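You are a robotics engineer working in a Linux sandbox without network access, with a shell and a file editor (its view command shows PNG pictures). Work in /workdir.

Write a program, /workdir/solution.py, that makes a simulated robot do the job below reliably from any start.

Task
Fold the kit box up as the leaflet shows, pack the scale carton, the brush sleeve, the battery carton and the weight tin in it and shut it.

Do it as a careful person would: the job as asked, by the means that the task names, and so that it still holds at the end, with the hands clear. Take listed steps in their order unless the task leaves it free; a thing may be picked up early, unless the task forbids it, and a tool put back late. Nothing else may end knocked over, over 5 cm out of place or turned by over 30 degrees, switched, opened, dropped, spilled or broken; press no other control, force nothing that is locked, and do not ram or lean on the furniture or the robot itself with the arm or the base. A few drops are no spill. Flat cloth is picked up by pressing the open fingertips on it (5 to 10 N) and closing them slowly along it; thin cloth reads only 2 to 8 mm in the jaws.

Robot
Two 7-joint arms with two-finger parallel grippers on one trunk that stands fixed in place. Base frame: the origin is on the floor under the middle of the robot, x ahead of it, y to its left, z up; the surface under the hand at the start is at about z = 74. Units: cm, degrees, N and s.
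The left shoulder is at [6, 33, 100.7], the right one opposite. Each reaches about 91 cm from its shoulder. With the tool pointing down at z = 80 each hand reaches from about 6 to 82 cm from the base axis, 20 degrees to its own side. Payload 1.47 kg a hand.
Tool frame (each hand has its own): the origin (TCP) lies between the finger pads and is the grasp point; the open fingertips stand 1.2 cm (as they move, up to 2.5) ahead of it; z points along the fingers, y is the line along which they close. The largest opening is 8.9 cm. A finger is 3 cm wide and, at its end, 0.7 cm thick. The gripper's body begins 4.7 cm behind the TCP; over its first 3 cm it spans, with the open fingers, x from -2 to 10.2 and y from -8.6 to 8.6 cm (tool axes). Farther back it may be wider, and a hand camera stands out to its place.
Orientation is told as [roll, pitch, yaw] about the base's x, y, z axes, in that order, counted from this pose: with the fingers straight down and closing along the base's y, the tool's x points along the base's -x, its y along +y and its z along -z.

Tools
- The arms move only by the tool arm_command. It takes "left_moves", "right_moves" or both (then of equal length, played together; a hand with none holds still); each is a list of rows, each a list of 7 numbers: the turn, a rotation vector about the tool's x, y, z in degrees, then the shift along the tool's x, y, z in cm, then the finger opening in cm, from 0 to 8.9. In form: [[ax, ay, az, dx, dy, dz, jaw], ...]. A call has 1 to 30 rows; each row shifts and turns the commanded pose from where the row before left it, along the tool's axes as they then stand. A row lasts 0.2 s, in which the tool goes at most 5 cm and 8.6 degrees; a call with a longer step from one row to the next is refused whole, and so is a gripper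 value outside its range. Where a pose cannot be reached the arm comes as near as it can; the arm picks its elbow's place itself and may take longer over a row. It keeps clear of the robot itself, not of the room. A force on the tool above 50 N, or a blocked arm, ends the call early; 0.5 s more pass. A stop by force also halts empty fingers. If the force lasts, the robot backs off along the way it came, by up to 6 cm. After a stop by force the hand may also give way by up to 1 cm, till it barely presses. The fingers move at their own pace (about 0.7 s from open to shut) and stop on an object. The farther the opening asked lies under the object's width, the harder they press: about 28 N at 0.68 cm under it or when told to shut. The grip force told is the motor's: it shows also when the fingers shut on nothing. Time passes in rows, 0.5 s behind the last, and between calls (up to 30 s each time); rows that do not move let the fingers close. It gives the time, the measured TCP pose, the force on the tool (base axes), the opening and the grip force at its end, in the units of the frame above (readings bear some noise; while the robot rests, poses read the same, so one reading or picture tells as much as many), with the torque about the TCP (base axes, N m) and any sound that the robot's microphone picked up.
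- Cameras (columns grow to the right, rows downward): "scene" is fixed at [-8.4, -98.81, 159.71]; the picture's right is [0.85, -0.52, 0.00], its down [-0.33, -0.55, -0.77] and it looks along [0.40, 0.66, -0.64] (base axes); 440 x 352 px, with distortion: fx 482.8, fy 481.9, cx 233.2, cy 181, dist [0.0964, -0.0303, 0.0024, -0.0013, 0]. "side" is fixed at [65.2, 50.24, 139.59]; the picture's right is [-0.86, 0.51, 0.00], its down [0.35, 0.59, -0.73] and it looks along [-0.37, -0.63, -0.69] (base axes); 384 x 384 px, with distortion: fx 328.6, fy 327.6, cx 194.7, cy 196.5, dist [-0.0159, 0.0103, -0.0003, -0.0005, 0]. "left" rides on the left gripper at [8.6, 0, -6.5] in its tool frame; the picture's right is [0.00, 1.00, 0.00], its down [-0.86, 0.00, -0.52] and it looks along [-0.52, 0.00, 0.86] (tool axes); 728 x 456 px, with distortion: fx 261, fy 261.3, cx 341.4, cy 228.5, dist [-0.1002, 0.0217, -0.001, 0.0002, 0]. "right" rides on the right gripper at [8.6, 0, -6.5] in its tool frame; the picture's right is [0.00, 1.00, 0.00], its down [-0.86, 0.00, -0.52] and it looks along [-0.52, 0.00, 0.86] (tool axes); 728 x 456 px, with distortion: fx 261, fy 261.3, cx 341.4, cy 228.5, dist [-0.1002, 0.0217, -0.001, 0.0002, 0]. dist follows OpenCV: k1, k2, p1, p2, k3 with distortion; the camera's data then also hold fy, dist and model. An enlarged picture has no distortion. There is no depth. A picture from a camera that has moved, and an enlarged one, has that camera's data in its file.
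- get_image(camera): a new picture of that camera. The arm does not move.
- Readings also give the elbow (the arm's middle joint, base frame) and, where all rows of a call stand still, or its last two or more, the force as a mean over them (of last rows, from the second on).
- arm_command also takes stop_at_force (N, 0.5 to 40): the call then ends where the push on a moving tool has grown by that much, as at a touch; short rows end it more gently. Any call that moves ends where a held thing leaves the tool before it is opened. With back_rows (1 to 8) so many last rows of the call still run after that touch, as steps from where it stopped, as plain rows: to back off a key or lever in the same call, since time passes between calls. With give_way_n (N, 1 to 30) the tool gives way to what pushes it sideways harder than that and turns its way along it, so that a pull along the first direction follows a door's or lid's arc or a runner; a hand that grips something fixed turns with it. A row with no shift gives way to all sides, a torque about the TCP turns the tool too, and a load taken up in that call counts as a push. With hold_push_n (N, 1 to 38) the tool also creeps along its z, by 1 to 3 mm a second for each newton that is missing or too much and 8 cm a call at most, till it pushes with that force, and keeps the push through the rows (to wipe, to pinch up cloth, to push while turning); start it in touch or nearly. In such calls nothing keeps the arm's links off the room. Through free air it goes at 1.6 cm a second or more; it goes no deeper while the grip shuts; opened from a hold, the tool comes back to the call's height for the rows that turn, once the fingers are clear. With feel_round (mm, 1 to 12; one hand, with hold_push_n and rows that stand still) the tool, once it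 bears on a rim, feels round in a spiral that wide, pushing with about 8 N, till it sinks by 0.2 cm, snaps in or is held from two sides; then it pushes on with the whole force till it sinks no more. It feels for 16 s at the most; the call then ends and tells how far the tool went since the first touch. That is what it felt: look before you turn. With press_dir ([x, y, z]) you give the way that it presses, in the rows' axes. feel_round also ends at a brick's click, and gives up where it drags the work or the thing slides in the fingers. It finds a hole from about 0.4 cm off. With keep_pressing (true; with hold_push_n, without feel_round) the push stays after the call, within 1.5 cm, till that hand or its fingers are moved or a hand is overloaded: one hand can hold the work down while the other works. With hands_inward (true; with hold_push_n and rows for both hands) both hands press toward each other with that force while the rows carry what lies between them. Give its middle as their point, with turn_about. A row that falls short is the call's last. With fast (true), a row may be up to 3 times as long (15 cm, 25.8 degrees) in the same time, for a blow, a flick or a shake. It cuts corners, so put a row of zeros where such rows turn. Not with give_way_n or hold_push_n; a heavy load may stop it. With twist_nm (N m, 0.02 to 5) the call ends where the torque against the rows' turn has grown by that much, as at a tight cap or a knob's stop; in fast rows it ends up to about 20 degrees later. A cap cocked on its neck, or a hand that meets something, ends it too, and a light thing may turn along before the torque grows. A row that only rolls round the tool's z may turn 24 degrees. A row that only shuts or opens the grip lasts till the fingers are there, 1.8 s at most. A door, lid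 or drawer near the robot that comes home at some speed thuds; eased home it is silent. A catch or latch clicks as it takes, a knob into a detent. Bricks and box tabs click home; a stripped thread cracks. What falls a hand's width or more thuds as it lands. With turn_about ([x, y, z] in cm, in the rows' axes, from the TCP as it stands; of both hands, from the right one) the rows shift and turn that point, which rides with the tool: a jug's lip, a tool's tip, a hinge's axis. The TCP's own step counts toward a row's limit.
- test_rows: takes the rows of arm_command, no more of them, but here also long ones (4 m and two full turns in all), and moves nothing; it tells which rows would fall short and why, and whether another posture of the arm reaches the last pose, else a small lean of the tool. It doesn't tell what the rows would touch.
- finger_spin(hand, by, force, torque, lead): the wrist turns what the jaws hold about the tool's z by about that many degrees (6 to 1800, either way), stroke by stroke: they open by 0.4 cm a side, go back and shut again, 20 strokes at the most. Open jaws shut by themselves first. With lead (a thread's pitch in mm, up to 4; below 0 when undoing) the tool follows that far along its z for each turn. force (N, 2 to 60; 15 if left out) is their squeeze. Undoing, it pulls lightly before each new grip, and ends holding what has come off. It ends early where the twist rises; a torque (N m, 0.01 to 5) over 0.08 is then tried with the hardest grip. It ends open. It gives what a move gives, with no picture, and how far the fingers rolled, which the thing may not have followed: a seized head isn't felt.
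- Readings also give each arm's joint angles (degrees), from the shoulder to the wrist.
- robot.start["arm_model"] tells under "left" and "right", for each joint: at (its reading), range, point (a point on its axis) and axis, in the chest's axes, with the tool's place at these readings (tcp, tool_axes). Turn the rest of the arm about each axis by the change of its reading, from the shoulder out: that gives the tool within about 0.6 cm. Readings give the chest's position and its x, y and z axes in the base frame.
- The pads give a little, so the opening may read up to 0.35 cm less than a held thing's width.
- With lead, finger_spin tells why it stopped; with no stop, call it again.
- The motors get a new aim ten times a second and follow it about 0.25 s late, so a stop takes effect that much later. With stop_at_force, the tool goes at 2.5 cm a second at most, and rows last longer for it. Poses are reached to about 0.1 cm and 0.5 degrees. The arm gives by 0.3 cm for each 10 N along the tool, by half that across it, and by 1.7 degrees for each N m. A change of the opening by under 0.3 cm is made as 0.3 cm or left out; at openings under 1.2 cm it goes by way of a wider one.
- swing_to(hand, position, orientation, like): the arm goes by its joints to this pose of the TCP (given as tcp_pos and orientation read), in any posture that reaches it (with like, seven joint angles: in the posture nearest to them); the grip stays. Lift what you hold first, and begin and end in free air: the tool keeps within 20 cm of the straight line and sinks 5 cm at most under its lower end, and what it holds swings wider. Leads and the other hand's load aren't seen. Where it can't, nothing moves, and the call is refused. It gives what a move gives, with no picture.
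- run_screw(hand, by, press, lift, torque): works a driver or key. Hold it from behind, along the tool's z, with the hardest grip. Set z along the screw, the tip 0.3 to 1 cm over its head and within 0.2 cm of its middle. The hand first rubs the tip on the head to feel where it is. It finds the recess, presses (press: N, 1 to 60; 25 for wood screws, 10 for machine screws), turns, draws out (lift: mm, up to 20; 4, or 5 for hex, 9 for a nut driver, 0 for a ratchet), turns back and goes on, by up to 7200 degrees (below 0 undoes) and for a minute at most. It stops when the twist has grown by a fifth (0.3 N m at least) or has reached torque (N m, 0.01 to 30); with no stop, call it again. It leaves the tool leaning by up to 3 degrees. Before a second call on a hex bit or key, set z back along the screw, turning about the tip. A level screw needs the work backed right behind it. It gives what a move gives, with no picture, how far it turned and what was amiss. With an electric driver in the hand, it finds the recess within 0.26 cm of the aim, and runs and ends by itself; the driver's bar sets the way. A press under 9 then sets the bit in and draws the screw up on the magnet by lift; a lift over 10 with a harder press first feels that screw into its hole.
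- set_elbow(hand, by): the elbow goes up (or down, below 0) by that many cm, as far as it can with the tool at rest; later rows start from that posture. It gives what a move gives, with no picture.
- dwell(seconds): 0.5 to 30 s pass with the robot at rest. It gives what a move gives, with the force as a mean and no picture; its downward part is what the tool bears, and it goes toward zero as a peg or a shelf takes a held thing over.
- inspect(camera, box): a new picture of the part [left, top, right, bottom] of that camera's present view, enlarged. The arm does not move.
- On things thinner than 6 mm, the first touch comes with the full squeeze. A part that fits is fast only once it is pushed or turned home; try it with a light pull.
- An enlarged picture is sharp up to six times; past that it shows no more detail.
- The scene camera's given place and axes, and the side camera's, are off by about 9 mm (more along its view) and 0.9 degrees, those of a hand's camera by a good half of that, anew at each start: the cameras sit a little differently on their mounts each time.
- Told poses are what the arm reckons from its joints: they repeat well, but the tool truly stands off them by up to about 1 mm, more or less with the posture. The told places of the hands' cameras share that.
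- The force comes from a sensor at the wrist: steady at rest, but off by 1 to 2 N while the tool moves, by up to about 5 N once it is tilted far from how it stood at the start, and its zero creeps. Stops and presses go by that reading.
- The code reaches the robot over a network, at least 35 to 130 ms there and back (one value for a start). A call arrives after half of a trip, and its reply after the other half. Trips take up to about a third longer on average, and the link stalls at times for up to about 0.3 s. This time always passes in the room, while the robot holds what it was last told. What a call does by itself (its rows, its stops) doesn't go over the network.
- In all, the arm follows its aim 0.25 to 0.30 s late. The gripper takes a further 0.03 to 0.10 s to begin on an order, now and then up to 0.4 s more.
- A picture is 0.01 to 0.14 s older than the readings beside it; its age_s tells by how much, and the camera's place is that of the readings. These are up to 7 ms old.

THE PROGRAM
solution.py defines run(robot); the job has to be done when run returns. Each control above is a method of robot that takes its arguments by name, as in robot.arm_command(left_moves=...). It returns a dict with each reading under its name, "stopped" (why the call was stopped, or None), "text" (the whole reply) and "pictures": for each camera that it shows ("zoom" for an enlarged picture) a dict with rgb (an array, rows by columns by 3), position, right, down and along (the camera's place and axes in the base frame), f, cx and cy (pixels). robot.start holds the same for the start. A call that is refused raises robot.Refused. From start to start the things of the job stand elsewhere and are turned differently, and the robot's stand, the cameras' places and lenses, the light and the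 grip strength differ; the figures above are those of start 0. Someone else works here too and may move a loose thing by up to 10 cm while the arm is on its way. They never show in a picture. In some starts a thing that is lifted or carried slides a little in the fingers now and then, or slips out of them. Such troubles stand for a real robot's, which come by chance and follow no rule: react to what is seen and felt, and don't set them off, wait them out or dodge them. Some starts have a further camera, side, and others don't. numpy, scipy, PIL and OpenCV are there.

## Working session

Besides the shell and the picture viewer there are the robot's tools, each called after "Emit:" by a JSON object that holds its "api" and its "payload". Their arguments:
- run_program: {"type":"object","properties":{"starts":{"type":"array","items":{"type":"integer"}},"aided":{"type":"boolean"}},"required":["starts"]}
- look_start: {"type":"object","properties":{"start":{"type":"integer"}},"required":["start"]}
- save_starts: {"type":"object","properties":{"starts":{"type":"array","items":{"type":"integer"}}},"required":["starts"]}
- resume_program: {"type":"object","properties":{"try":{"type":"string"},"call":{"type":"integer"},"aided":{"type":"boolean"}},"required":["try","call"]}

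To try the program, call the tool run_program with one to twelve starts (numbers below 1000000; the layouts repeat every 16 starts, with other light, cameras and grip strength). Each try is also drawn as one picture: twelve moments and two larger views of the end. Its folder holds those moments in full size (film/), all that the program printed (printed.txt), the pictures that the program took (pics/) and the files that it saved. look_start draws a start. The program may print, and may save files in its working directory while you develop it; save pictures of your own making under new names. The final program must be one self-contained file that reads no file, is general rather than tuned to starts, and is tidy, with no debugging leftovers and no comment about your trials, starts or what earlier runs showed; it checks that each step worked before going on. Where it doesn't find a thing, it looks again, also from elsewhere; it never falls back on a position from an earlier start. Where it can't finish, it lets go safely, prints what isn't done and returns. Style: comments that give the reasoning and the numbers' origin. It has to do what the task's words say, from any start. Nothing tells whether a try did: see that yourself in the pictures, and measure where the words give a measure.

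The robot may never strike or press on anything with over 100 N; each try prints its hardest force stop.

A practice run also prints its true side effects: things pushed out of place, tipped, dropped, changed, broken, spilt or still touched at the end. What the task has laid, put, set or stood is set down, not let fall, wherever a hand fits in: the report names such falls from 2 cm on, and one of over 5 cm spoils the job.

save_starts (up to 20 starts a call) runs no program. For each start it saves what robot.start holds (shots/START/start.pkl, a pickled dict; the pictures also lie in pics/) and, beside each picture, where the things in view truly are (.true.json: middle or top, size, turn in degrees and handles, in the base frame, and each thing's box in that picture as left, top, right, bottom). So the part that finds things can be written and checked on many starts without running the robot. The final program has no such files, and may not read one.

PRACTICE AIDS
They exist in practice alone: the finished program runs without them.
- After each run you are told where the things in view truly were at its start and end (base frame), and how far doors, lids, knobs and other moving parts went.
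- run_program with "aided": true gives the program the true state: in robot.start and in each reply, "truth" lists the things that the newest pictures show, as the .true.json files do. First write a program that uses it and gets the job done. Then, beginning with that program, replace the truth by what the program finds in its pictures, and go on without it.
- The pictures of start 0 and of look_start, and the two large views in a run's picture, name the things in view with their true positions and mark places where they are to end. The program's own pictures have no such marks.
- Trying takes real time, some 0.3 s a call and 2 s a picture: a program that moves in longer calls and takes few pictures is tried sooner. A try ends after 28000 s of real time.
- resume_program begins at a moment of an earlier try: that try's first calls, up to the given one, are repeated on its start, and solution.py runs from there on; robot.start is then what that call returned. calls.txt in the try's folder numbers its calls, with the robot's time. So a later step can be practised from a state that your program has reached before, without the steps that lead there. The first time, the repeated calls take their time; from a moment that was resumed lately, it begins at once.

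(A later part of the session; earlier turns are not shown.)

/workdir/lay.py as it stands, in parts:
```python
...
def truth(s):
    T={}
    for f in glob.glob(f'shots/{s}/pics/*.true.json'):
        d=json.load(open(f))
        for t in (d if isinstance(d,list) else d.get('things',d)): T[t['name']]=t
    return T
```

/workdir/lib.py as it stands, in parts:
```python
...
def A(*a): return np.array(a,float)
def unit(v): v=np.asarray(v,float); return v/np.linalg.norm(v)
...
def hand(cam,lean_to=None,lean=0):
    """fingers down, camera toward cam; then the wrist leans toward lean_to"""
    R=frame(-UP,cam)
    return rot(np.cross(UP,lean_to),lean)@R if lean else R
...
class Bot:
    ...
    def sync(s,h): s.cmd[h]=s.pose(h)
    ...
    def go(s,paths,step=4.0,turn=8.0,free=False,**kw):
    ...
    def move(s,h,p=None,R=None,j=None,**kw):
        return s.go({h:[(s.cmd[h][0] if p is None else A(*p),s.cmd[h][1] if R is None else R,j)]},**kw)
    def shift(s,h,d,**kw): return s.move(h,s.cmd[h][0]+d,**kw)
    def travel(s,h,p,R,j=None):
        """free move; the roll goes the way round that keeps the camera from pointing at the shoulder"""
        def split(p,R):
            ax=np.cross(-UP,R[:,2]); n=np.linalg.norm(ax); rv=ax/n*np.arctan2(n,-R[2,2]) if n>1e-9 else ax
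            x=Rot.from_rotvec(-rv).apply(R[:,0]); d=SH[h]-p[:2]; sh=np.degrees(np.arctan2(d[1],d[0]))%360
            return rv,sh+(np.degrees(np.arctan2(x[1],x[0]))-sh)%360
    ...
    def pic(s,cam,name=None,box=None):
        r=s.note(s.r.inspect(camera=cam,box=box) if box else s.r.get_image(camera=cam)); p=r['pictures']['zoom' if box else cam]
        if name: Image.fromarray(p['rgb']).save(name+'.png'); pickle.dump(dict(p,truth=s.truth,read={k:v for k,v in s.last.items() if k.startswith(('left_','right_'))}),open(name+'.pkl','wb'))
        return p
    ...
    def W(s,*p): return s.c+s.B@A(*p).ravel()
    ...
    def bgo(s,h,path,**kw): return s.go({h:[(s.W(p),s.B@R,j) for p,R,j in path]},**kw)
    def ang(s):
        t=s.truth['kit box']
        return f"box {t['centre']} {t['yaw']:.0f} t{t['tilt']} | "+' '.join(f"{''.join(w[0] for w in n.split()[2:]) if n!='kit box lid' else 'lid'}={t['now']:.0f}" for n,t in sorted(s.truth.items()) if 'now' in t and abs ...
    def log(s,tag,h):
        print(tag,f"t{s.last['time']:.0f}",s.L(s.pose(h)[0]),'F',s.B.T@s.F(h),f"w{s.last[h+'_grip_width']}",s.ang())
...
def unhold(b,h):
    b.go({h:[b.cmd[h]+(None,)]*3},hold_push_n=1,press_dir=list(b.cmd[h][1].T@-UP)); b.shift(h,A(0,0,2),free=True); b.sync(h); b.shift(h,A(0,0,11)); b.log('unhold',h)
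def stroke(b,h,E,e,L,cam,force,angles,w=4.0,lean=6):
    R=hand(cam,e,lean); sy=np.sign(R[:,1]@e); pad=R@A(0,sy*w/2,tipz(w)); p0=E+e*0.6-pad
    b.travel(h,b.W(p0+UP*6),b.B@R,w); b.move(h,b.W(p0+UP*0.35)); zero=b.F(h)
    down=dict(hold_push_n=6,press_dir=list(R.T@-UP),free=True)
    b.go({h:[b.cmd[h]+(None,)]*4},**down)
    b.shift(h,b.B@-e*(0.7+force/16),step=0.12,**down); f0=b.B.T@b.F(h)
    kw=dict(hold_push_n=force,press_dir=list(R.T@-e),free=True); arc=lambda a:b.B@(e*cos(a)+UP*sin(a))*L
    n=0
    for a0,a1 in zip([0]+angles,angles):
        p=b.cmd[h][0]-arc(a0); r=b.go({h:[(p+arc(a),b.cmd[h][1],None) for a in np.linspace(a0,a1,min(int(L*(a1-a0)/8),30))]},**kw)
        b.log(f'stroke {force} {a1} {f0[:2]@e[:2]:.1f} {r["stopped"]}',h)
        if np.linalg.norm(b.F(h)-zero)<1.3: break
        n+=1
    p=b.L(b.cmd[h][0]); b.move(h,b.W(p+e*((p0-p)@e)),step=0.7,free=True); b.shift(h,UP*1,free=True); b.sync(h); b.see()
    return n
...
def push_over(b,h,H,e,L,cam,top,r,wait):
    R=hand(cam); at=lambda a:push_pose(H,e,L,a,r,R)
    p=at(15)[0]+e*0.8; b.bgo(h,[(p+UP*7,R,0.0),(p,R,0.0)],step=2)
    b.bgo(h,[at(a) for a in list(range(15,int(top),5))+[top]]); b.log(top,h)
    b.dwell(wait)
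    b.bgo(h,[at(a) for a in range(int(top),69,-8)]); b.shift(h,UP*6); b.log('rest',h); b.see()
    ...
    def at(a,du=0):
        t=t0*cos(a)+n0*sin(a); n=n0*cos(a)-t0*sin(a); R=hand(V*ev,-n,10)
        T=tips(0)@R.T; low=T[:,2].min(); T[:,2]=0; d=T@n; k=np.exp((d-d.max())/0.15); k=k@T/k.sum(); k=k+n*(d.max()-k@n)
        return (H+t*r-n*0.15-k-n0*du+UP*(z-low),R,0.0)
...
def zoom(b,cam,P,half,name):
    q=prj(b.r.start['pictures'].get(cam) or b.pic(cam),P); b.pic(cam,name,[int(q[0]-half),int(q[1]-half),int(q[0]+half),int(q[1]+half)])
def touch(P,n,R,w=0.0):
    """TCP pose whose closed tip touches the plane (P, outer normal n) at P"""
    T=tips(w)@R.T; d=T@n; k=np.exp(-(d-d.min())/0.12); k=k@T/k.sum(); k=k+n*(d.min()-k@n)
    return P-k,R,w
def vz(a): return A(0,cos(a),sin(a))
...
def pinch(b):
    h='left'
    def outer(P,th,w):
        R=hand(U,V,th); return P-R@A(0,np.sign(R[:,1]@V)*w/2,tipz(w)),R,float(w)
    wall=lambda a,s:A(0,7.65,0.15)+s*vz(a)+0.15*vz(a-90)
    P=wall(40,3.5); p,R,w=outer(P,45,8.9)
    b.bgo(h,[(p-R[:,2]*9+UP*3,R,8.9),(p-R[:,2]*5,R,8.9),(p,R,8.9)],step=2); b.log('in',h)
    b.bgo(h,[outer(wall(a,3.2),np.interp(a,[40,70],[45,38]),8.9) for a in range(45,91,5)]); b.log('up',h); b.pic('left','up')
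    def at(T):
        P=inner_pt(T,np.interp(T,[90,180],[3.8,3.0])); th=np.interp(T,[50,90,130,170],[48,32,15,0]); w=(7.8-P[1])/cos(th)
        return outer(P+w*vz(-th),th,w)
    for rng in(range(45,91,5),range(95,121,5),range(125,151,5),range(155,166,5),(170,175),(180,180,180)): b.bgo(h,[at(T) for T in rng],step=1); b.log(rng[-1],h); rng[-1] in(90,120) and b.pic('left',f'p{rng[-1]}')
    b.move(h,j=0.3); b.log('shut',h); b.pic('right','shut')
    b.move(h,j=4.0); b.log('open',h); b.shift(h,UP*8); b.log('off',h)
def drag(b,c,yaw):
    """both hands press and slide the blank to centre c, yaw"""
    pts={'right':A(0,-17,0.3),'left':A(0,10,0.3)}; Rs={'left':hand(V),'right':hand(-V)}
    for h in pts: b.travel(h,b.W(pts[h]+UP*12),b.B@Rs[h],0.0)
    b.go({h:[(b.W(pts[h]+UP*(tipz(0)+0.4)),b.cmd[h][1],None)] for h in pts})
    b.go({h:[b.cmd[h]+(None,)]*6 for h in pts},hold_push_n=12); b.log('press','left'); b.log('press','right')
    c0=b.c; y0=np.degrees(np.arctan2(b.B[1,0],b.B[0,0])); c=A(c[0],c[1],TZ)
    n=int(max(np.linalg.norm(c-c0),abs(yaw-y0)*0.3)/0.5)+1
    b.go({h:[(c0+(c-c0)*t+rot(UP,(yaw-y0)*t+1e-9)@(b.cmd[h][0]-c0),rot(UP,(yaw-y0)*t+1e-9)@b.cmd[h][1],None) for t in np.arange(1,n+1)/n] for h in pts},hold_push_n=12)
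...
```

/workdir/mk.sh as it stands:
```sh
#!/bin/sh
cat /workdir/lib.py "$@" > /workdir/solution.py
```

```bash
cd /workdir
python - <<'E'
s=open('lib.py').read()
s=s.replace("def stroke(b,h,E,e,L,cam,force,angles,w=4.0,lean=6):","def stroke(b,h,E,e,L,cam,force,angles,w=4.0,lean=6,gap=0.6,high=6):")
s=s.replace("p0=E+e*0.6-pad","p0=E+e*gap-pad").replace("b.W(p0+UP*6)","b.W(p0+UP*high)").replace("-e*(0.7+force/16)","-e*(gap+0.1+force/16)")
s=s.replace('''    P=wall(40,3.5); p,R,w=outer(P,45,8.9)''','''    P=wall(15,4.3); p,R,w=outer(P,45,8.9)''')
s=s.replace("outer(wall(a,3.2),np.interp(a,[40,70],[45,38]),8.9) for a in range(45,91,5)","outer(wall(a,np.interp(a,[30,70],[4.3,3.2])),np.interp(a,[40,70],[45,38]),8.9) for a in range(20,91,5)")
s=s.replace("np.interp(T,[90,180],[3.8,3.0])","np.interp(T,[90,180],[3.4,3.6])")
s+='''def precrease(b):
    h='left'; E=A(0,18.87,0); H=A(0,12.98,0.15)
    stroke(b,h,E,V,5.9,U,13,[25,40]); stroke(b,h,E,V,5.9,U,13,[35,55,70])
    push_over(b,h,H,V,5.9,U,150,4.3,10); b.pic('right','pre')
    stroke(b,h,A(0,13.3,0),V,5.6,U,5,[35,62],w=5,gap=2,high=8); b.log('raised',h)
'''
open('lib.py','w').write(s)
E
cat > exp/e13.py <<'E'
def run(robot):
    b=Bot(robot); h='left'; b.jaw={'left':0,'right':0.0}
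    precrease(b); b.shift(h,UP*8); pinch(b)
E
./mk.sh exp/e13.py; sed -i 's/print(tag,f"t{s.last\[.time.\]:.0f}",s.L(s.pose(h)\[0\]),.F.,s.B.T@s.F(h),/print(tag,f"t{s.last['"'"'time'"'"']:.0f}",s.L(s.pose(h)[0]).round(1),"F",(s.B.T@s.F(h)).round(),/' lib.py; grep -n "print(tag" lib.py; ./mk.sh exp/e13.py; sed -n 112,120p runs/041_start7/calls.txt
```

```text
106:        print(tag,f"t{s.last['time']:.0f}",s.L(s.pose(h)[0]).round(1),"F",(s.B.T@s.F(h)).round(),f"w{s.last[h+'_grip_width']}",s.ang())
112 296.6 s dwell
113 298.5 s arm_command
114 299.6 s arm_command
115 302.9 s arm_command
116 303.8 s arm_command
117 304.8 s arm_command
118 306.3 s arm_command
119 309.6 s arm_command
120 313.9 s arm_command
```

Emit:
{"api": "resume_program", "payload": {"try": "041_start7", "call": 114, "aided": true}}

```text
start 7: the program ran to its end; ended at 398 s after 39 calls; force stops 1, the hardest at 50 N; side effects: kit is still touched; kit front is still touched; picture: runs/043_start7/film.png
truly, at the start (base frame, cm): kit box middle [46.5, -15.5, 74.1], turned -179.0 degrees; scale carton middle [54.6, 13.2, 75.9], turned -90.0 degrees; kit box inside top [46.5, -15.7, 74.3], turned -179.0 degrees; brush sleeve middle [46.6, 13.2, 75.7], turned -90.0 degrees; battery carton middle [40.6, 14.1, 75.7], turned -90.0 degrees; weight tin middle [34.1, 12.1, 75.8], turned -90.0 degrees; kit box right side middle [34.2, -15.7, 74.1], turned to 0.0 degrees (shut 90.0, open 0.0); kit box back wall middle [46.7, -25.9, 74.1], turned to -0.0 degrees (shut 90.0, open 0.0); kit box front wall middle [46.4, -5.2, 74.1], turned to -0.0 degrees (shut 90.0, open 0.0); kit box right back ear middle [34.4, -26.0, 74.1], turned to 0.0 degrees (shut 90.0, open 0.0);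 kit box right front ear middle [34.1, -5.5, 74.1], turned to -0.0 degrees (shut 90.0, open 0.0); kit box wall top middle [46.3, -2.2, 74.1], turned to -0.0 degrees (shut 90.0, open 0.0); kit box left side middle [58.9, -15.4, 74.1], turned to 0.0 degrees (shut 90.0, open 0.0); kit box inner wall middle [46.3, 0.7, 74.1], turned to -0.0 degrees (shut 90.0, open 0.0); kit box left back ear middle [59.0, -25.6, 74.1], turned to 0.0 degrees (shut 90.0, open 0.0); kit box lid middle [46.8, -35.7, 74.1], turned to 0.0 degrees (shut 90.0, open 0.0)
truly, at the end (base frame, cm): kit box middle [46.5, -19.4, 74.2], turned 178.0 degrees; scale carton middle [54.6, 13.2, 75.9], turned -90.0 degrees; kit box inside top [46.4, -19.6, 74.3], turned 178.0 degrees; brush sleeve middle [46.6, 13.2, 75.7], turned -90.0 degrees; battery carton middle [40.6, 14.1, 75.7], turned -90.0 degrees; weight tin middle [34.1, 12.1, 75.8], turned -90.0 degrees; kit box wall top middle [46.8, -11.0, 79.5], turned to 69.3 degrees (shut 90.0, open 0.0); kit box inner wall middle [46.7, -13.5, 81.1], turned to 0.6 degrees (shut 90.0, open 0.0); kit box front wall middle [46.8, -11.2, 76.8], turned to 78.4 degrees (shut 90.0, open 0.0); kit box back wall middle [46.1, -29.7, 74.2], turned to 0.0 degrees (shut 90.0, open 0.0); kit box left back ear middle [53.3, -27.2, 77.2], turned to 86.0 degrees (shut 90.0, open 0.0); kit box right back ear middle [39.1, -26.7, 77.1], turned to 85.4 degrees (shut 90.0, open 0.0); kit box left front ear middle [53.8, -12.2, 77.2], turned to 87.4 degrees (shut 90.0, open 0.0); kit box right front ear middle [39.7, -11.7, 77.1], turned to 87.5 degrees (shut 90.0, open 0.0); kit box left side middle [56.4, -19.8, 76.8], turned to 82.3 degrees (shut 90.0, open 0.0); kit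 box right side middle [36.5, -19.1, 76.8], turned to 83.0 degrees (shut 90.0, open 0.0)
truly, parts that move: kit box right side turns from 90 (shut) to 0 (open) degrees: 0 at the start, 0 to 88.1 on the way, 83 at the end; kit box back wall turns from 90 (shut) to 0 (open) degrees: -0 at the start, -0 to -0 on the way, 0 at the end; kit box front wall turns from 90 (shut) to 0 (open) degrees: -0 at the start, -0 to 82.7 on the way, 78.4 at the end; kit box right back ear turns from 90 (shut) to 0 (open) degrees: 0 at the start, -10.8 to 144.9 on the way, 85.4 at the end; kit box right front ear turns from 90 (shut) to 0 (open) degrees: -0 at the start, -10.9 to 138.4 on the way, 87.5 at the end; kit box wall top turns from 90 (shut) to 0 (open) degrees: -0 at the start, -0 to 141.2 on the way, 69.3 at the end; kit box left side turns from 90 (shut) to 0 (open) degrees: 0 at the start, 0 to 86.2 on the way, 82.3 at the end; kit box inner wall turns from 90 (shut) to 0 (open) degrees: -0 at the start, -0.7 to 15 on the way, 0.6 at the end
stroke 13 25 10.9 None t314 [ 0.1 16.3  4.7] F [-1. 13.  2.] w4.24 box [46.4, -18.5, 74.1] 178 t0 | iw=10 lbe=86 lfe=82 ls=81 rbe=86 rfe=82 rs=83 wt=10
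stroke 13 40 10.9 None t317 [ 0.1 15.4  6.2] F [-0. 11.  3.] w4.2 box [46.4, -18.5, 74.1] 178 t0 | iw=15 lbe=86 lfe=82 ls=81 rbe=86 rfe=82 rs=83 wt=23
stroke 13 35 8.5 None t332 [ 0.2 15.5  5.7] F [-1. 12.  4.] w4.24 box [46.4, -18.6, 74.1] 178 t0 | iw=14 lbe=86 lfe=82 ls=81 rbe=86 rfe=82 rs=83 wt=25
stroke 13 55 8.5 None t336 [ 0.1 12.2  7.2] F [-0.  3.  1.] w4.08 box [46.4, -18.6, 74.1] 178 t0 | fw=8 iw=14 lbe=86 lfe=82 ls=81 rbe=86 rfe=82 rs=83 wt=57
stroke 13 70 8.5 None t339 [0.1 8.8 7.8] F [-0.  3. -0.] w4.08 box [46.4, -18.6, 74.1] 178 t0 | fw=18 iw=11 lbe=86 lfe=82 ls=81 rbe=86 rfe=82 rs=83 wt=93
150 t351 [-0.  10.1  4.9] F [-0.  3.  2.] w0.0 box [46.4, -18.6, 74.1] 178 t0 | fw=6 iw=8 lbe=86 lfe=91 ls=81 rbe=86 rfe=91 rs=83 wt=141
rest t366 [-0.1 16.3 11.6] F [-0.  0. -0.] w0.0 box [46.4, -18.6, 74.1] 178 t0 | fw=4 iw=2 lbe=86 lfe=82 ls=81 rbe=86 rfe=82 rs=83 wt=84
stroke 5 35 4.5 None t380 [0.1 9.8 5.1] F [ 1.  5. -2.] w5.08 box [46.4, -18.6, 74.1] 178 t0 | fw=33 iw=2 lbe=86 lfe=82 ls=81 rbe=86 rfe=82 rs=83 wt=84
stroke 5 62 4.5 None t385 [0.  8.  6.9] F [ 2.  3. -2.] w5.04 box [46.4, -18.6, 74.1] 178 t0 | fw=62 lbe=86 lfe=83 ls=81 rbe=86 rfe=84 rs=82 wt=79
raised t388 [ 0.  12.8  8.2] F [-0.  0. -0.] w4.97 box [46.4, -18.6, 74.1] 178 t0 | fw=28 lbe=86 lfe=82 ls=81 rbe=86 rfe=82 rs=82 wt=79
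in t392 [-0.   9.5  5.1] F [ 0.  1. -0.] w8.88 box [46.5, -18.6, 74.1] 178 t0 | fw=28 lbe=86 lfe=82 ls=81 rbe=86 rfe=82 rs=82 wt=79
up t396 [0.1 5.3 7.1] F [0. 7. 1.] w8.88 box [46.5, -18.6, 74.1] 178 t0 | fw=83 lbe=86 lfe=99 ls=80 rbe=86 rfe=96 rs=81 wt=74
STOP stopped in row 5 (right hand): the force on the tool passed its limit at 50 N (the readings are from after the stop); the commanded pose is now the measured one
stop t398 [0.3 7.7 7.7] F [ 0.  4. -1.] w4.64 box [46.4, -19.4, 74.2] 178 t0 | fw=78 lbe=86 lfe=87 ls=82 rbe=85 rfe=88 rs=83 wt=69
```

```bash
cd /workdir
python - <<'E'
s=open('lib.py').read()
a=s.index("    def at(T):\n        P=inner_pt"); b=s.index("def precrease")
s=s[:a]+'''    def at(T):
        P=A(0,7.65,5.48)+0.69*vz(90+min(T,90))+np.interp(T,[90,180],[3.6,3.2])*vz(90+T)+0.15*vz(T); Q=A(0,np.interp(T,[100,170],[7.55,7.8]),min(3.0,P[2])); d=P-Q
        return outer(Q,np.degrees(np.arctan2(d[2],-d[1])),np.linalg.norm(d))
    Q=A(0,7.55,3.0); b.bgo(h,[outer(Q,th,w) for th,w in zip(np.linspace(38,50,8),np.linspace(8.9,6.3,8))]); b.log('near',h)
    for rng in(range(65,91,5),range(95,121,5),range(125,151,5),range(155,166,5),(170,175),(180,180,180)):
        r=b.bgo(h,[at(T) for T in rng],step=1,stop_at_force=20); b.log(rng[-1],h)
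        if r['stopped']: print(r['stopped']); b.pic('right','jam'); return
    b.move(h,j=0.3); b.log('shut',h); b.pic('right','shut')
    b.move(h,j=4.0); b.log('open',h); b.shift(h,UP*8); b.log('off',h)
def nudge(b,h,sg,v,cam):
    R=hand(cam); p=A(sg*(9.8+1.3),v,3.5+2.5)
    b.bgo(h,[(p+A(sg*2,0,6),R,0.0),(p+A(sg*2,0,0),R,0.0)]); b.bgo(h,[(p-U*sg*0.3,R,0.0)],step=0.4,stop_at_force=8); b.log('nudge',h)
    b.bgo(h,[(p+A(sg*1.5,0,0),R,0.0),(p+A(sg*1.5,0,6),R,0.0)]); b.log('rest',h)
'''+s[b:]
s=s.replace("push_over(b,h,H,V,5.9,U,150,4.3,10)","push_over(b,h,H,V,5.9,U,125,4.3,10)").replace("[35,55,70])","[35,50])")
open('lib.py','w').write(s)
E
cat > exp/e13.py <<'E'
def run(robot):
    b=Bot(robot); h='left'; b.jaw={'left':0,'right':0.0}
    nudge(b,h,-1,5.5,V); b.move(h,b.W(0,14,13)); nudge(b,h,1,5.5,V); b.move(h,b.W(5,16,13))
    precrease(b); b.shift(h,UP*8); pinch(b)
E
./mk.sh exp/e13.py
```

```text
(no output)
```

Emit:
{"api": "resume_program", "payload": {"try": "041_start7", "call": 114, "aided": true}}

```text
start 7: the program ran to its end; ended at 419 s after 56 calls; force stops 0; side effects: kit is still touched; picture: runs/044_start7/film.png
truly, at the start (base frame, cm): kit box middle [46.5, -15.5, 74.1], turned -179.0 degrees; scale carton middle [54.6, 13.2, 75.9], turned -90.0 degrees; kit box inside top [46.5, -15.7, 74.3], turned -179.0 degrees; brush sleeve middle [46.6, 13.2, 75.7], turned -90.0 degrees; battery carton middle [40.6, 14.1, 75.7], turned -90.0 degrees; weight tin middle [34.1, 12.1, 75.8], turned -90.0 degrees; kit box right side middle [34.2, -15.7, 74.1], turned to 0.0 degrees (shut 90.0, open 0.0); kit box back wall middle [46.7, -25.9, 74.1], turned to -0.0 degrees (shut 90.0, open 0.0); kit box front wall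 middle [46.4, -5.2, 74.1], turned to -0.0 degrees (shut 90.0, open 0.0); kit box right back ear middle [34.4, -26.0, 74.1], turned to 0.0 degrees (shut 90.0, open 0.0); kit box right front ear middle [34.1, -5.5, 74.1], turned to -0.0 degrees (shut 90.0, open 0.0); kit box wall top middle [46.3, -2.2, 74.1], turned to -0.0 degrees (shut 90.0, open 0.0); kit box left side middle [58.9, -15.4, 74.1], turned to 0.0 degrees (shut 90.0, open 0.0); kit box inner wall middle [46.3, 0.7, 74.1], turned to -0.0 degrees (shut 90.0, open 0.0); kit box left back ear middle [59.0, -25.6, 74.1], turned to 0.0 degrees (shut 90.0, open 0.0); kit box lid middle [46.8, -35.7, 74.1], turned to 0.0 degrees (shut 90.0, open 0.0)
truly, at the end (base frame, cm): kit box middle [46.4, -18.6, 74.1], turned 178.0 degrees; scale carton middle [54.6, 13.2, 75.9], turned -90.0 degrees; kit box inside top [46.4, -18.8, 74.3], turned 178.0 degrees; brush sleeve middle [46.6, 13.2, 75.7], turned -90.0 degrees; battery carton middle [40.6, 14.1, 75.7], turned -90.0 degrees; weight tin middle [34.1, 12.1, 75.8], turned -90.0 degrees; kit box back wall middle [46.0, -28.9, 74.2], turned to 0.0 degrees (shut 90.0, open 0.0); kit box inner wall middle [46.7, -10.3, 80.2], turned to 32.7 degrees (shut 90.0, open 0.0); kit box left back ear middle [53.1, -26.4, 77.1], turned to 86.2 degrees (shut 90.0, open 0.0); kit box right back ear middle [39.3, -25.9, 77.0], turned to 85.6 degrees (shut 90.0, open 0.0); kit box wall top middle [46.8, -7.8, 78.6], turned to 67.0 degrees (shut 90.0, open 0.0); kit box front wall middle [46.8, -9.3, 76.2], turned to 51.4 degrees (shut 90.0, open 0.0); kit box left side middle [56.3, -19.0, 76.8], turned to 84.0 degrees (shut 90.0, open 0.0); kit box right side middle [36.6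, -18.2, 76.8], turned to 86.7 degrees (shut 90.0, open 0.0); kit box right front ear middle [39.8, -10.8, 77.0], turned to 84.7 degrees (shut 90.0, open 0.0); kit box left front ear middle [53.7, -11.2, 77.1], turned to 82.6 degrees (shut 90.0, open 0.0)
truly, parts that move: kit box right side turns from 90 (shut) to 0 (open) degrees: 0 at the start, 0 to 92 on the way, 86.7 at the end; kit box back wall turns from 90 (shut) to 0 (open) degrees: -0 at the start, -0 to -0 on the way, 0 at the end; kit box front wall turns from 90 (shut) to 0 (open) degrees: -0 at the start, -0 to 90.8 on the way, 51.4 at the end; kit box right back ear turns from 90 (shut) to 0 (open) degrees: 0 at the start, 0 to 85.6 on the way, 85.6 at the end; kit box right front ear turns from 90 (shut) to 0 (open) degrees: -0 at the start, -0 to 98.7 on the way, 84.7 at the end; kit box wall top turns from 90 (shut) to 0 (open) degrees: -0 at the start, -0 to 112.8 on the way, 67 at the end; kit box left side turns from 90 (shut) to 0 (open) degrees: 0 at the start, 0 to 91.9 on the way, 84 at the end; kit box inner wall turns from 90 (shut) to 0 (open) degrees: -0 at the start, -0.7 to 61.6 on the way, 32.7 at the end
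s=87 wt=27
stroke 13 50 10.4 None t349 [ 0.2 12.9  6.9] F [-0.  4.  1.] w4.08 box [46.4, -18.6, 74.1] 178 t0 | fw=7 iw=13 lbe=86 lfe=82 ls=84 rbe=86 rfe=82 rs=87 wt=51
125 t359 [ 0.1 11.6  6. ] F [0. 3. 0.] w0.0 box [46.4, -18.6, 74.1] 178 t0 | fw=10 iw=10 lbe=86 lfe=82 ls=84 rbe=86 rfe=82 rs=87 wt=111
rest t373 [-0.  15.6 11.9] F [-0.  0. -0.] w0.0 box [46.4, -18.6, 74.1] 178 t0 | lbe=86 lfe=82 ls=84 rbe=86 rfe=82 rs=87 wt=66
stroke 5 35 4.1 None t388 [ 0.  10.   5.2] F [ 1.  4. -2.] w5.04 box [46.4, -18.6, 74.1] 178 t0 | fw=30 iw=2 lbe=86 lfe=82 ls=84 rbe=86 rfe=82 rs=87 wt=71
stroke 5 62 4.1 None t392 [0.1 8.5 7.1] F [-0.  4. -0.] w5.08 box [46.4, -18.6, 74.1] 178 t0 | fw=52 iw=2 lbe=86 lfe=82 ls=84 rbe=86 rfe=83 rs=85 wt=71
raised t395 [-0.  12.8  8.1] F [-0.  0. -0.] w4.97 box [46.4, -18.6, 74.1] 178 t0 | fw=23 iw=2 lbe=86 lfe=82 ls=84 rbe=86 rfe=82 rs=85 wt=66
in t400 [0.  9.6 5.1] F [ 1.  1. -0.] w8.88 box [46.4, -18.6, 74.1] 178 t0 | fw=23 iw=2 lbe=86 lfe=82 ls=84 rbe=86 rfe=82 rs=85 wt=66
up t403 [0.1 5.2 7.2] F [-0.  6.  2.] w8.88 box [46.4, -18.6, 74.1] 178 t0 | fw=84 iw=2 lbe=86 lfe=91 ls=82 rbe=86 rfe=90 rs=83 wt=64
near t406 [0.1 7.2 6.8] F [1. 5. 1.] w6.36 box [46.4, -18.6, 74.1] 178 t0 | fw=88 iw=2 lbe=86 lfe=94 ls=83 rbe=86 rfe=94 rs=83 wt=61
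90 t408 [0.1 6.8 6.5] F [-0.  5.  2.] w4.97 box [46.4, -18.6, 74.1] 178 t0 | fw=91 iw=10 lbe=86 lfe=99 ls=86 rbe=86 rfe=99 rs=86 wt=74
120 t410 [0.1 6.4 6.1] F [1. 3. 3.] w3.93 box [46.4, -18.6, 74.1] 178 t0 | fw=91 iw=11 lbe=86 lfe=94 ls=91 rbe=86 rfe=94 rs=91 wt=98
150 t411 [0.1 6.4 5.8] F [-2.  4.  9.] w2.89 box [46.4, -18.6, 74.1] 178 t0 | fw=90 iw=35 lbe=86 lfe=93 ls=91 rbe=86 rfe=93 rs=91 wt=99
165 t413 [0.1 6.8 5.5] F [-1.  3.  8.] w2.04 box [46.4, -18.6, 74.1] 178 t0 | fw=90 iw=54 lbe=86 lfe=92 ls=91 rbe=86 rfe=92 rs=91 wt=99
175 t414 [0.1 6.9 5.5] F [-1.  1.  7.] w1.89 box [46.4, -18.6, 74.1] 178 t0 | fw=90 iw=59 lbe=86 lfe=90 ls=91 rbe=86 rfe=90 rs=91 wt=98
180 t416 [0.1 7.  5.5] F [ 1. -0.  6.] w1.79 box [46.4, -18.6, 74.1] 178 t0 | fw=89 iw=61 lbe=86 lfe=90 ls=91 rbe=86 rfe=90 rs=91 wt=98
shut t416 [0.1 7.  5.5] F [1. 0. 6.] w1.79 box [46.4, -18.6, 74.1] 178 t0 | fw=89 iw=62 lbe=86 lfe=90 ls=91 rbe=86 rfe=90 rs=91 wt=98
open t418 [0.1 6.9 5.5] F [-1. -1.  2.] w4.0 box [46.4, -18.6, 74.1] 178 t0 | fw=88 iw=43 lbe=86 lfe=90 ls=91 rbe=86 rfe=90 rs=91 wt=93
off t419 [-0.1  7.3 12.8] F [-0. -0. -1.] w4.0 box [46.4, -18.6, 74.1] 178 t0 | fw=51 iw=33 lbe=86 lfe=83 ls=84 rbe=86 rfe=85 rs=87 wt=67
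```

```bash
cd /workdir
python - <<'E'
s=open('lib.py').read()
s=s.replace("np.interp(T,[90,180],[3.6,3.2])","np.interp(T,[90,150],[3.6,4.6])")
s=s.replace('''f"w{s.last[h+'_grip_width']}",s.ang())''','''f"w{s.last[h+'_grip_width']} g{s.last[h+'_gripper_force']:.0f}",s.ang())''')
s=s.replace('''return f"box {t['centre']} {t['yaw']:.0f} t{t['tilt']} | "+' '.join(f"{''.join(w[0] for w in n.split()[2:]) if n!='kit box lid' else 'lid'}={t['now']:.0f}" for n,t in sorted(s.truth.items()) if 'now' in t and abs(t['now'])>1.4)''',
'''now={''.join(w[0] for w in n.split()[2:]) if n!='kit box lid' else 'lid':round(t['now']) for n,t in sorted(s.truth.items()) if 'now' in t}; now['box']=(*t['centre'][:2],round(t['yaw']),t['tilt'])
        old=getattr(s,'told',{}); s.told=now
        return ' '.join(f'{k}={v}' for k,v in now.items() if old.get(k,0)!=v)''')
open('lib.py','w').write(s)
E
cat > exp/e13.py <<'E'
def run(robot):
    b=Bot(robot); h='left'; b.jaw={'left':0,'right':0.0}; b.jaw[h]=4.97
    b.shift(h,UP*8); pinch(b)
E
./mk.sh exp/e13.py; grep -n " 39[3-7]\.[0-9] s" runs/044_start7/calls.txt
```

```text
154:154 394.5 s arm_command
155:155 395.3 s arm_command
156:156 396.4 s arm_command
```

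Emit:
{"api": "resume_program", "payload": {"try": "044_start7", "call": 155, "aided": true}}

```text
start 7: the program ran to its end; ended at 420 s after 15 calls; force stops 0; side effects: kit is still touched; picture: runs/045_start7/film.png
truly, at the start (base frame, cm): kit box middle [46.5, -15.5, 74.1], turned -179.0 degrees; scale carton middle [54.6, 13.2, 75.9], turned -90.0 degrees; kit box inside top [46.5, -15.7, 74.3], turned -179.0 degrees; brush sleeve middle [46.6, 13.2, 75.7], turned -90.0 degrees; battery carton middle [40.6, 14.1, 75.7], turned -90.0 degrees; weight tin middle [34.1, 12.1, 75.8], turned -90.0 degrees; kit box right side middle [34.2, -15.7, 74.1], turned to 0.0 degrees (shut 90.0, open 0.0); kit box back wall middle [46.7, -25.9, 74.1], turned to -0.0 degrees (shut 90.0, open 0.0); kit box front wall middle [46.4, -5.2, 74.1], turned to -0.0 degrees (shut 90.0, open 0.0); kit box right back ear middle [34.4, -26.0, 74.1], turned to 0.0 degrees (shut 90.0, open 0.0); kit box right front ear middle [34.1, -5.5, 74.1], turned to -0.0 degrees (shut 90.0, open 0.0); kit box wall top middle [46.3, -2.2, 74.1], turned to -0.0 degrees (shut 90.0, open 0.0); kit box left side middle [58.9, -15.4, 74.1], turned to 0.0 degrees (shut 90.0, open 0.0); kit box inner wall middle [46.3, 0.7, 74.1], turned to -0.0 degrees (shut 90.0, open 0.0); kit box left back ear middle [59.0, -25.6, 74.1], turned to 0.0 degrees (shut 90.0, open 0.0); kit box lid middle [46.8, -35.7, 74.1], turned to 0.0 degrees (shut 90.0, open 0.0)
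truly, at the end (base frame, cm): kit box middle [46.4, -18.6, 74.1], turned 178.0 degrees; scale carton middle [54.6, 13.2, 75.9], turned -90.0 degrees; kit box inside top [46.4, -18.8, 74.3], turned 178.0 degrees; brush sleeve middle [46.6, 13.2, 75.7], turned -90.0 degrees; battery carton middle [40.6, 14.1, 75.7], turned -90.0 degrees; weight tin middle [34.1, 12.1, 75.8], turned -90.0 degrees; kit box back wall middle [46.0, -28.9, 74.2], turned to 0.0 degrees (shut 90.0, open 0.0); kit box inner wall middle [46.7, -10.3, 80.1], turned to 34.5 degrees (shut 90.0, open 0.0); kit box left back ear middle [53.1, -26.4, 77.1], turned to 86.2 degrees (shut 90.0, open 0.0); kit box right back ear middle [39.3, -25.9, 77.0], turned to 85.6 degrees (shut 90.0, open 0.0); kit box wall top middle [46.8, -7.8, 78.6], turned to 67.0 degrees (shut 90.0, open 0.0); kit box front wall middle [46.8, -9.3, 76.2], turned to 51.4 degrees (shut 90.0, open 0.0); kit box right front ear middle [39.8, -10.8, 77.0], turned to 84.7 degrees (shut 90.0, open 0.0); kit box left front ear middle [53.7, -11.2, 77.1], turned to 82.6 degrees (shut 90.0, open 0.0); kit box left side middle [56.3, -19.0, 76.8], turned to 84.0 degrees (shut 90.0, open 0.0); kit box right side middle [36.6, -18.2, 76.8], turned to 86.8 degrees (shut 90.0, open 0.0)
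truly, parts that move: kit box right side turns from 90 (shut) to 0 (open) degrees: 0 at the start, 0 to 92 on the way, 86.8 at the end; kit box back wall turns from 90 (shut) to 0 (open) degrees: -0 at the start, -0 to -0 on the way, 0 at the end; kit box front wall turns from 90 (shut) to 0 (open) degrees: -0 at the start, -0 to 91 on the way, 51.4 at the end; kit box right back ear turns from 90 (shut) to 0 (open) degrees: 0 at the start, 0 to 85.6 on the way, 85.6 at the end; kit box right front ear turns from 90 (shut) to 0 (open) degrees: -0 at the start, -0 to 99.3 on the way, 84.7 at the end; kit box wall top turns from 90 (shut) to 0 (open) degrees: -0 at the start, -0 to 112.8 on the way, 67 at the end; kit box left side turns from 90 (shut) to 0 (open) degrees: 0 at the start, 0 to 91.9 on the way, 84 at the end; kit box inner wall turns from 90 (shut) to 0 (open) degrees: -0 at the start, -0.7 to 64.1 on the way, 34.5 at the end
in t400 [-0.   9.5  5.1] F [ 1.  1. -0.] w8.88 g0 fw=23 iw=2 lbe=86 lfe=82 ls=84 rbe=86 rfe=82 rs=85 wt=66 box=(46.4, -18.6, 178, 0)
up t403 [0.  5.2 7.2] F [-1.  6.  2.] w8.88 g0 fw=84 iw=1 lfe=92 ls=82 rfe=90 rs=83 wt=64
near t406 [0.1 7.2 6.8] F [1. 5. 1.] w6.36 g2 fw=89 lfe=95 ls=83 rfe=95 wt=60
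90 t408 [0.1 6.7 6.7] F [-1.  6.  5.] w5.04 g2 fw=91 iw=17 lfe=99 ls=85 rfe=99 rs=85 wt=66
120 t410 [0.1 5.9 6.1] F [-1.  6.  5.] w4.39 g3 iw=13 lfe=94 ls=91 rfe=95 rs=91 wt=97
150 t411 [0.2 6.1 4.8] F [-0.  5.  8.] w3.35 g4 iw=41 lfe=93 rfe=93 wt=99
165 t413 [0.2 6.6 4.3] F [0. 3. 7.] w2.37 g5 fw=90 iw=58 lfe=91 rfe=91
175 t414 [0.2 6.8 4.3] F [0. 1. 8.] w2.2 g24 fw=89 iw=63 lfe=90 rfe=90 wt=97
180 t416 [0.2 6.8 4.3] F [ 2. -3.  7.] w2.2 g24 iw=64 wt=96
shut t417 [0.2 6.8 4.3] F [ 2. -3.  7.] w2.2 g24 
open t418 [0.2 6.8 4.4] F [-1. -1.  1.] w4.0 g1 fw=88 iw=49 wt=97
off t420 [-0.   7.3 11.4] F [-0. -0. -1.] w4.0 g0 fw=51 iw=34 lfe=83 ls=84 rfe=85 rs=87 wt=67
```

```bash
cd /workdir && cat > exp/e13.py <<'E'
def run(robot):
    b=Bot(robot); h='left'; b.jaw={'left':0.3,'right':0.0}
    b.pic('right','stall'); zoom(b,'right',b.W(5.2,5.5,0.5),50,'z1')
    for k in range(4):
        r=b.shift(h,UP*0.25,step=0.1); b.log('up',h)
    for k in range(4):
        r=b.shift(h,b.B@V*0.25,step=0.1); b.log('out',h); b.log('   holder','right')
    zoom(b,'right',b.W(5.2,5.5,0.5),50,'z2')
E
sed -i "s/q=prj(b.r.start\['pictures'\].get(cam) or b.pic(cam),P)/q=prj(b.pic(cam),P)/" lib.py; ./mk.sh exp/e13.py; tail -6 runs/045_start7/calls.txt
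```

```text
165 414.5 s arm_command
166 415.7 s arm_command
167 416.6 s arm_command
168 416.7 s get_image
169 418.4 s arm_command
170 419.6 s arm_command
```

Emit:
{"api": "resume_program", "payload": {"try": "045_start7", "call": 167, "aided": true}}

```text
start 7: the program ran to its end; ended at 428 s after 13 calls; force stops 0; side effects: kit is still touched; kit front is still touched; kit inner is still touched; picture: runs/046_start7/film.png
truly, at the start (base frame, cm): kit box middle [46.5, -15.5, 74.1], turned -179.0 degrees; scale carton middle [54.6, 13.2, 75.9], turned -90.0 degrees; kit box inside top [46.5, -15.7, 74.3], turned -179.0 degrees; brush sleeve middle [46.6, 13.2, 75.7], turned -90.0 degrees; battery carton middle [40.6, 14.1, 75.7], turned -90.0 degrees; weight tin middle [34.1, 12.1, 75.8], turned -90.0 degrees; kit box right side middle [34.2, -15.7, 74.1], turned to 0.0 degrees (shut 90.0, open 0.0); kit box back wall middle [46.7, -25.9, 74.1], turned to -0.0 degrees (shut 90.0, open 0.0); kit box front wall middle [46.4, -5.2, 74.1], turned to -0.0 degrees (shut 90.0, open 0.0); kit box right back ear middle [34.4, -26.0, 74.1], turned to 0.0 degrees (shut 90.0, open 0.0); kit box right front ear middle [34.1, -5.5, 74.1], turned to -0.0 degrees (shut 90.0, open 0.0); kit box wall top middle [46.3, -2.2, 74.1], turned to -0.0 degrees (shut 90.0, open 0.0); kit box left side middle [58.9, -15.4, 74.1], turned to 0.0 degrees (shut 90.0, open 0.0); kit box inner wall middle [46.3, 0.7, 74.1], turned to -0.0 degrees (shut 90.0, open 0.0); kit box left back ear middle [59.0, -25.6, 74.1], turned to 0.0 degrees (shut 90.0, open 0.0); kit box lid middle [46.8, -35.7, 74.1], turned to 0.0 degrees (shut 90.0, open 0.0)
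truly, at the end (base frame, cm): kit box middle [46.2, -18.3, 74.1], turned 179.0 degrees; scale carton middle [54.6, 13.2, 75.9], turned -90.0 degrees; kit box inside top [46.2, -18.5, 74.3], turned 179.0 degrees; brush sleeve middle [46.6, 13.2, 75.7], turned -90.0 degrees; battery carton middle [40.6, 14.1, 75.7], turned -90.0 degrees; weight tin middle [34.1, 12.1, 75.8], turned -90.0 degrees; kit box wall top middle [46.4, -10.9, 79.5], turned to 76.8 degrees (shut 90.0, open 0.0); kit box inner wall middle [46.4, -11.7, 77.1], turned to 92.8 degrees (shut 90.0, open 0.0); kit box front wall middle [46.4, -10.6, 76.8], turned to 89.0 degrees (shut 90.0, open 0.0); kit box back wall middle [46.0, -28.6, 74.2], turned to 0.0 degrees (shut 90.0, open 0.0); kit box left front ear middle [53.1, -11.1, 76.8], turned to 89.6 degrees (shut 90.0, open 0.0); kit box left back ear middle [52.7, -26.0, 76.8], turned to 86.2 degrees (shut 90.0, open 0.0); kit box right back ear middle [39.4, -25.7, 76.7], turned to 85.6 degrees (shut 90.0, open 0.0); kit box right front ear middle [39.7, -10.8, 76.7], turned to 89.6 degrees (shut 90.0, open 0.0); kit box left side middle [55.8, -18.5, 76.8], turned to 90.8 degrees (shut 90.0, open 0.0); kit box right side middle [36.6, -18.1, 76.8], turned to 91.1 degrees (shut 90.0, open 0.0)
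truly, parts that move: kit box right side turns from 90 (shut) to 0 (open) degrees: 0 at the start, 0 to 91.3 on the way, 91.1 at the end; kit box back wall turns from 90 (shut) to 0 (open) degrees: -0 at the start, -0 to -0 on the way, 0 at the end; kit box front wall turns from 90 (shut) to 0 (open) degrees: -0 at the start, -0 to 91 on the way, 89 at the end; kit box right back ear turns from 90 (shut) to 0 (open) degrees: 0 at the start, 0 to 85.6 on the way, 85.6 at the end; kit box right front ear turns from 90 (shut) to 0 (open) degrees: -0 at the start, -0 to 99.3 on the way, 89.6 at the end; kit box wall top turns from 90 (shut) to 0 (open) degrees: -0 at the start, -0 to 99 on the way, 76.8 at the end; kit box left side turns from 90 (shut) to 0 (open) degrees: 0 at the start, 0 to 91.1 on the way, 90.8 at the end; kit box inner wall turns from 90 (shut) to 0 (open) degrees: -0 at the start, -0 to 92.8 on the way, 92.8 at the end
up t419 [0.2 6.8 4.3] F [ 4. -3.  5.] w2.16 g23 fw=89 iw=65 lbe=86 lfe=90 ls=91 rbe=86 rfe=90 rs=91 wt=96 box=(46.4, -18.6, 178, 0)
up t420 [0.2 6.8 4.3] F [ 5. -5.  1.] w2.16 g24 iw=66 wt=95
up t421 [0.2 6.8 4.3] F [ 5. -5. -1.] w2.16 g23 wt=94
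up t422 [0.1 6.9 4.3] F [ 5. -6. -0.] w2.16 g23 iw=67
out t424 [0.  6.9 4.3] F [ 5. -9. -1.] w2.12 g23 iw=68 wt=93 box=(46.3, -18.5, 178, 0)
   holder t424 [ 0.1 -5.6  2.4] F [-2. -2. 35.] w0.0 g21 
out t425 [-0.   7.   4.3] F [  5. -11.  -2.] w2.12 g22 iw=69 box=(46.3, -18.4, 179, 0)
   holder t425 [ 0.1 -5.5  2.4] F [-3. -1. 36.] w0.0 g20 
out t427 [-0.1  7.3  4.4] F [  3. -10.  -1.] w1.76 g22 iw=88 wt=80 box=(46.2, -18.3, 179, 0)
   holder t427 [ 0.  -5.4  2.4] F [-3. -0. 36.] w0.0 g21 
out t428 [-0.1  7.4  4.4] F [  5. -12.  -1.] w1.64 g20 iw=92 wt=77
   holder t428 [ 0.  -5.4  2.4] F [-3.  0. 36.] w0.0 g20
```

```bash
cd /workdir
cat > exp/e13.py <<'E'
def run(robot):
    b=Bot(robot); h='right'; b.jaw={'left':1.1,'right':0.0}
    b.move('left',j=0.9); b.log('pinch','left')
    unhold(b,h)
    R=hand(-V,unit(-U-0.5*V),35); p,_,_=touch(A(-6.5,7.2,5.95),UP,R)
    b.travel(h,b.W(-8,-8,18),b.B@R,0.0); b.bgo(h,[(p+UP*3,R,0.0),(p+UP*0.3,R,0.0)],step=2)
    for f in(10,20,30,38):
        r=b.go({h:[b.cmd[h]+(None,)]*8},hold_push_n=f,press_dir=list(R.T@-UP)); b.log(f,h); b.log('   left','left')
    b.shift(h,UP*2,free=True); b.sync(h); b.shift(h,UP*5); b.log('up',h)
    b.move('left',j=4.0); b.log('open','left'); b.shift('left',UP*8); b.log('off','left'); b.pic('right','off')
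E
./mk.sh exp/e13.py
```

```text
(no output)
```

Emit:
{"api": "resume_program", "payload": {"try": "041_start7", "call": 152, "aided": true}}

```text
start 7: the program ran to its end; ended at 420 s after 17 calls; force stops 0; side effects: none; picture: runs/047_start7/film.png
truly, at the start (base frame, cm): kit box middle [46.5, -15.5, 74.1], turned -179.0 degrees; scale carton middle [54.6, 13.2, 75.9], turned -90.0 degrees; kit box inside top [46.5, -15.7, 74.3], turned -179.0 degrees; brush sleeve middle [46.6, 13.2, 75.7], turned -90.0 degrees; battery carton middle [40.6, 14.1, 75.7], turned -90.0 degrees; weight tin middle [34.1, 12.1, 75.8], turned -90.0 degrees; kit box right side middle [34.2, -15.7, 74.1], turned to 0.0 degrees (shut 90.0, open 0.0); kit box back wall middle [46.7, -25.9, 74.1], turned to -0.0 degrees (shut 90.0, open 0.0); kit box front wall middle [46.4, -5.2, 74.1], turned to -0.0 degrees (shut 90.0, open 0.0); kit box right back ear middle [34.4, -26.0, 74.1], turned to 0.0 degrees (shut 90.0, open 0.0); kit box right front ear middle [34.1, -5.5, 74.1], turned to -0.0 degrees (shut 90.0, open 0.0); kit box wall top middle [46.3, -2.2, 74.1], turned to -0.0 degrees (shut 90.0, open 0.0); kit box left side middle [58.9, -15.4, 74.1], turned to 0.0 degrees (shut 90.0, open 0.0); kit box inner wall middle [46.3, 0.7, 74.1], turned to -0.0 degrees (shut 90.0, open 0.0); kit box left back ear middle [59.0, -25.6, 74.1], turned to 0.0 degrees (shut 90.0, open 0.0); kit box lid middle [46.8, -35.7, 74.1], turned to 0.0 degrees (shut 90.0, open 0.0)
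truly, at the end (base frame, cm): kit box middle [46.9, -18.1, 74.2], turned 179.0 degrees; scale carton middle [54.6, 13.2, 75.9], turned -90.0 degrees; kit box inside top [46.9, -18.2, 74.3], turned 179.0 degrees; brush sleeve middle [46.6, 13.2, 75.7], turned -90.0 degrees; battery carton middle [40.6, 14.1, 75.7], turned -90.0 degrees; weight tin middle [34.1, 12.1, 75.8], turned -90.0 degrees; kit box wall top middle [47.1, -10.7, 79.5], turned to 88.2 degrees (shut 90.0, open 0.0); kit box inner wall middle [47.1, -11.1, 76.9], turned to 91.0 degrees (shut 90.0, open 0.0); kit box front wall middle [47.1, -10.4, 76.8], turned to 89.5 degrees (shut 90.0, open 0.0); kit box right front ear middle [40.4, -10.6, 76.8], turned to 89.6 degrees (shut 90.0, open 0.0); kit box left front ear middle [53.9, -10.9, 76.8], turned to 89.6 degrees (shut 90.0, open 0.0); kit box right side middle [37.3, -17.8, 76.8], turned to 89.2 degrees (shut 90.0, open 0.0); kit box left side middle [56.6, -18.3, 76.8], turned to 89.2 degrees (shut 90.0, open 0.0); kit box right back ear middle [40.0, -25.5, 76.8], turned to 85.4 degrees (shut 90.0, open 0.0); kit box left back ear middle [53.5, -25.8, 76.8], turned to 86.0 degrees (shut 90.0, open 0.0); kit box back wall middle [46.7, -28.4, 74.2], turned to -0.0 degrees (shut 90.0, open 0.0)
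truly, parts that move: kit box right side turns from 90 (shut) to 0 (open) degrees: 0 at the start, 0 to 89.2 on the way, 89.2 at the end; kit box back wall turns from 90 (shut) to 0 (open) degrees: -0 at the start, -0.5 to 0.2 on the way, -0 at the end; kit box front wall turns from 90 (shut) to 0 (open) degrees: -0 at the start, -0 to 90.5 on the way, 89.5 at the end; kit box right back ear turns from 90 (shut) to 0 (open) degrees: 0 at the start, 0 to 85.6 on the way, 85.4 at the end; kit box right front ear turns from 90 (shut) to 0 (open) degrees: -0 at the start, -0 to 89.6 on the way, 89.6 at the end; kit box wall top turns from 90 (shut) to 0 (open) degrees: -0 at the start, -0 to 89.7 on the way, 88.2 at the end; kit box left side turns from 90 (shut) to 0 (open) degrees: 0 at the start, 0 to 89.2 on the way, 89.2 at the end; kit box inner wall turns from 90 (shut) to 0 (open) degrees: -0 at the start, -0 to 121.6 on the way, 91 at the end
pinch t394 [-0.1  7.2  5.1] F [ 1. -2.  1.] w1.16 g7 fw=90 iw=122 lbe=86 lfe=90 ls=88 rbe=86 rs=88 wt=52 box=(46.5, -18.6, 178, 0)
unhold t397 [-0.6 -5.5 15.4] F [-0. -1.  1.] w0.0 g21 iw=121 wt=54 box=(46.4, -18.6, 178, 0)
10 t407 [-7.4  7.9 10.4] F [-5. -3. 12.] w0.0 g20 iw=120 rbe=85 wt=58 box=(46.5, -17.9, 178, 1)
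   left t407 [-0.1  8.   4. ] F [ 4.  2. -5.] w1.04 g4 
20 t409 [-7.4  8.  10. ] F [-6. -4. 19.] w0.0 g20 wt=59 box=(46.5, -17.8, 178, 0)
   left t409 [-0.1  8.1  3.7] F [ 4.  2. -9.] w1.0 g4 
(left the tool)
30 t413 [-7.3  8.   9.3] F [-1. -1.  2.] w0.0 g20 iw=118 wt=61 box=(46.9, -18.1, 179, 0)
   left t413 [0.2 7.9 4.4] F [-0.  0. -0.] w0.96 g3 
SOUND heard click, click
38 t415 [-7.3  8.1  7.9] F [-12.  -7.  36.] w0.0 g20 iw=92 ls=89 rs=89 wt=89 box=(47.0, -18.0, 179, 0)
   left t415 [0.3 8.  4.3] F [ 2.  2. -1.] w0.96 g3 
up t417 [-7.2  8.  13.4] F [-1. -1.  1.] w0.0 g21 iw=91 wt=90 box=(46.9, -18.1, 179, 0)
open t419 [0.2 7.9 4.3] F [-0.  0. -0.] w4.04 g0 wt=88
off t420 [ 0.3  7.8 12.4] F [-0. -0. -1.] w4.04 g0
```

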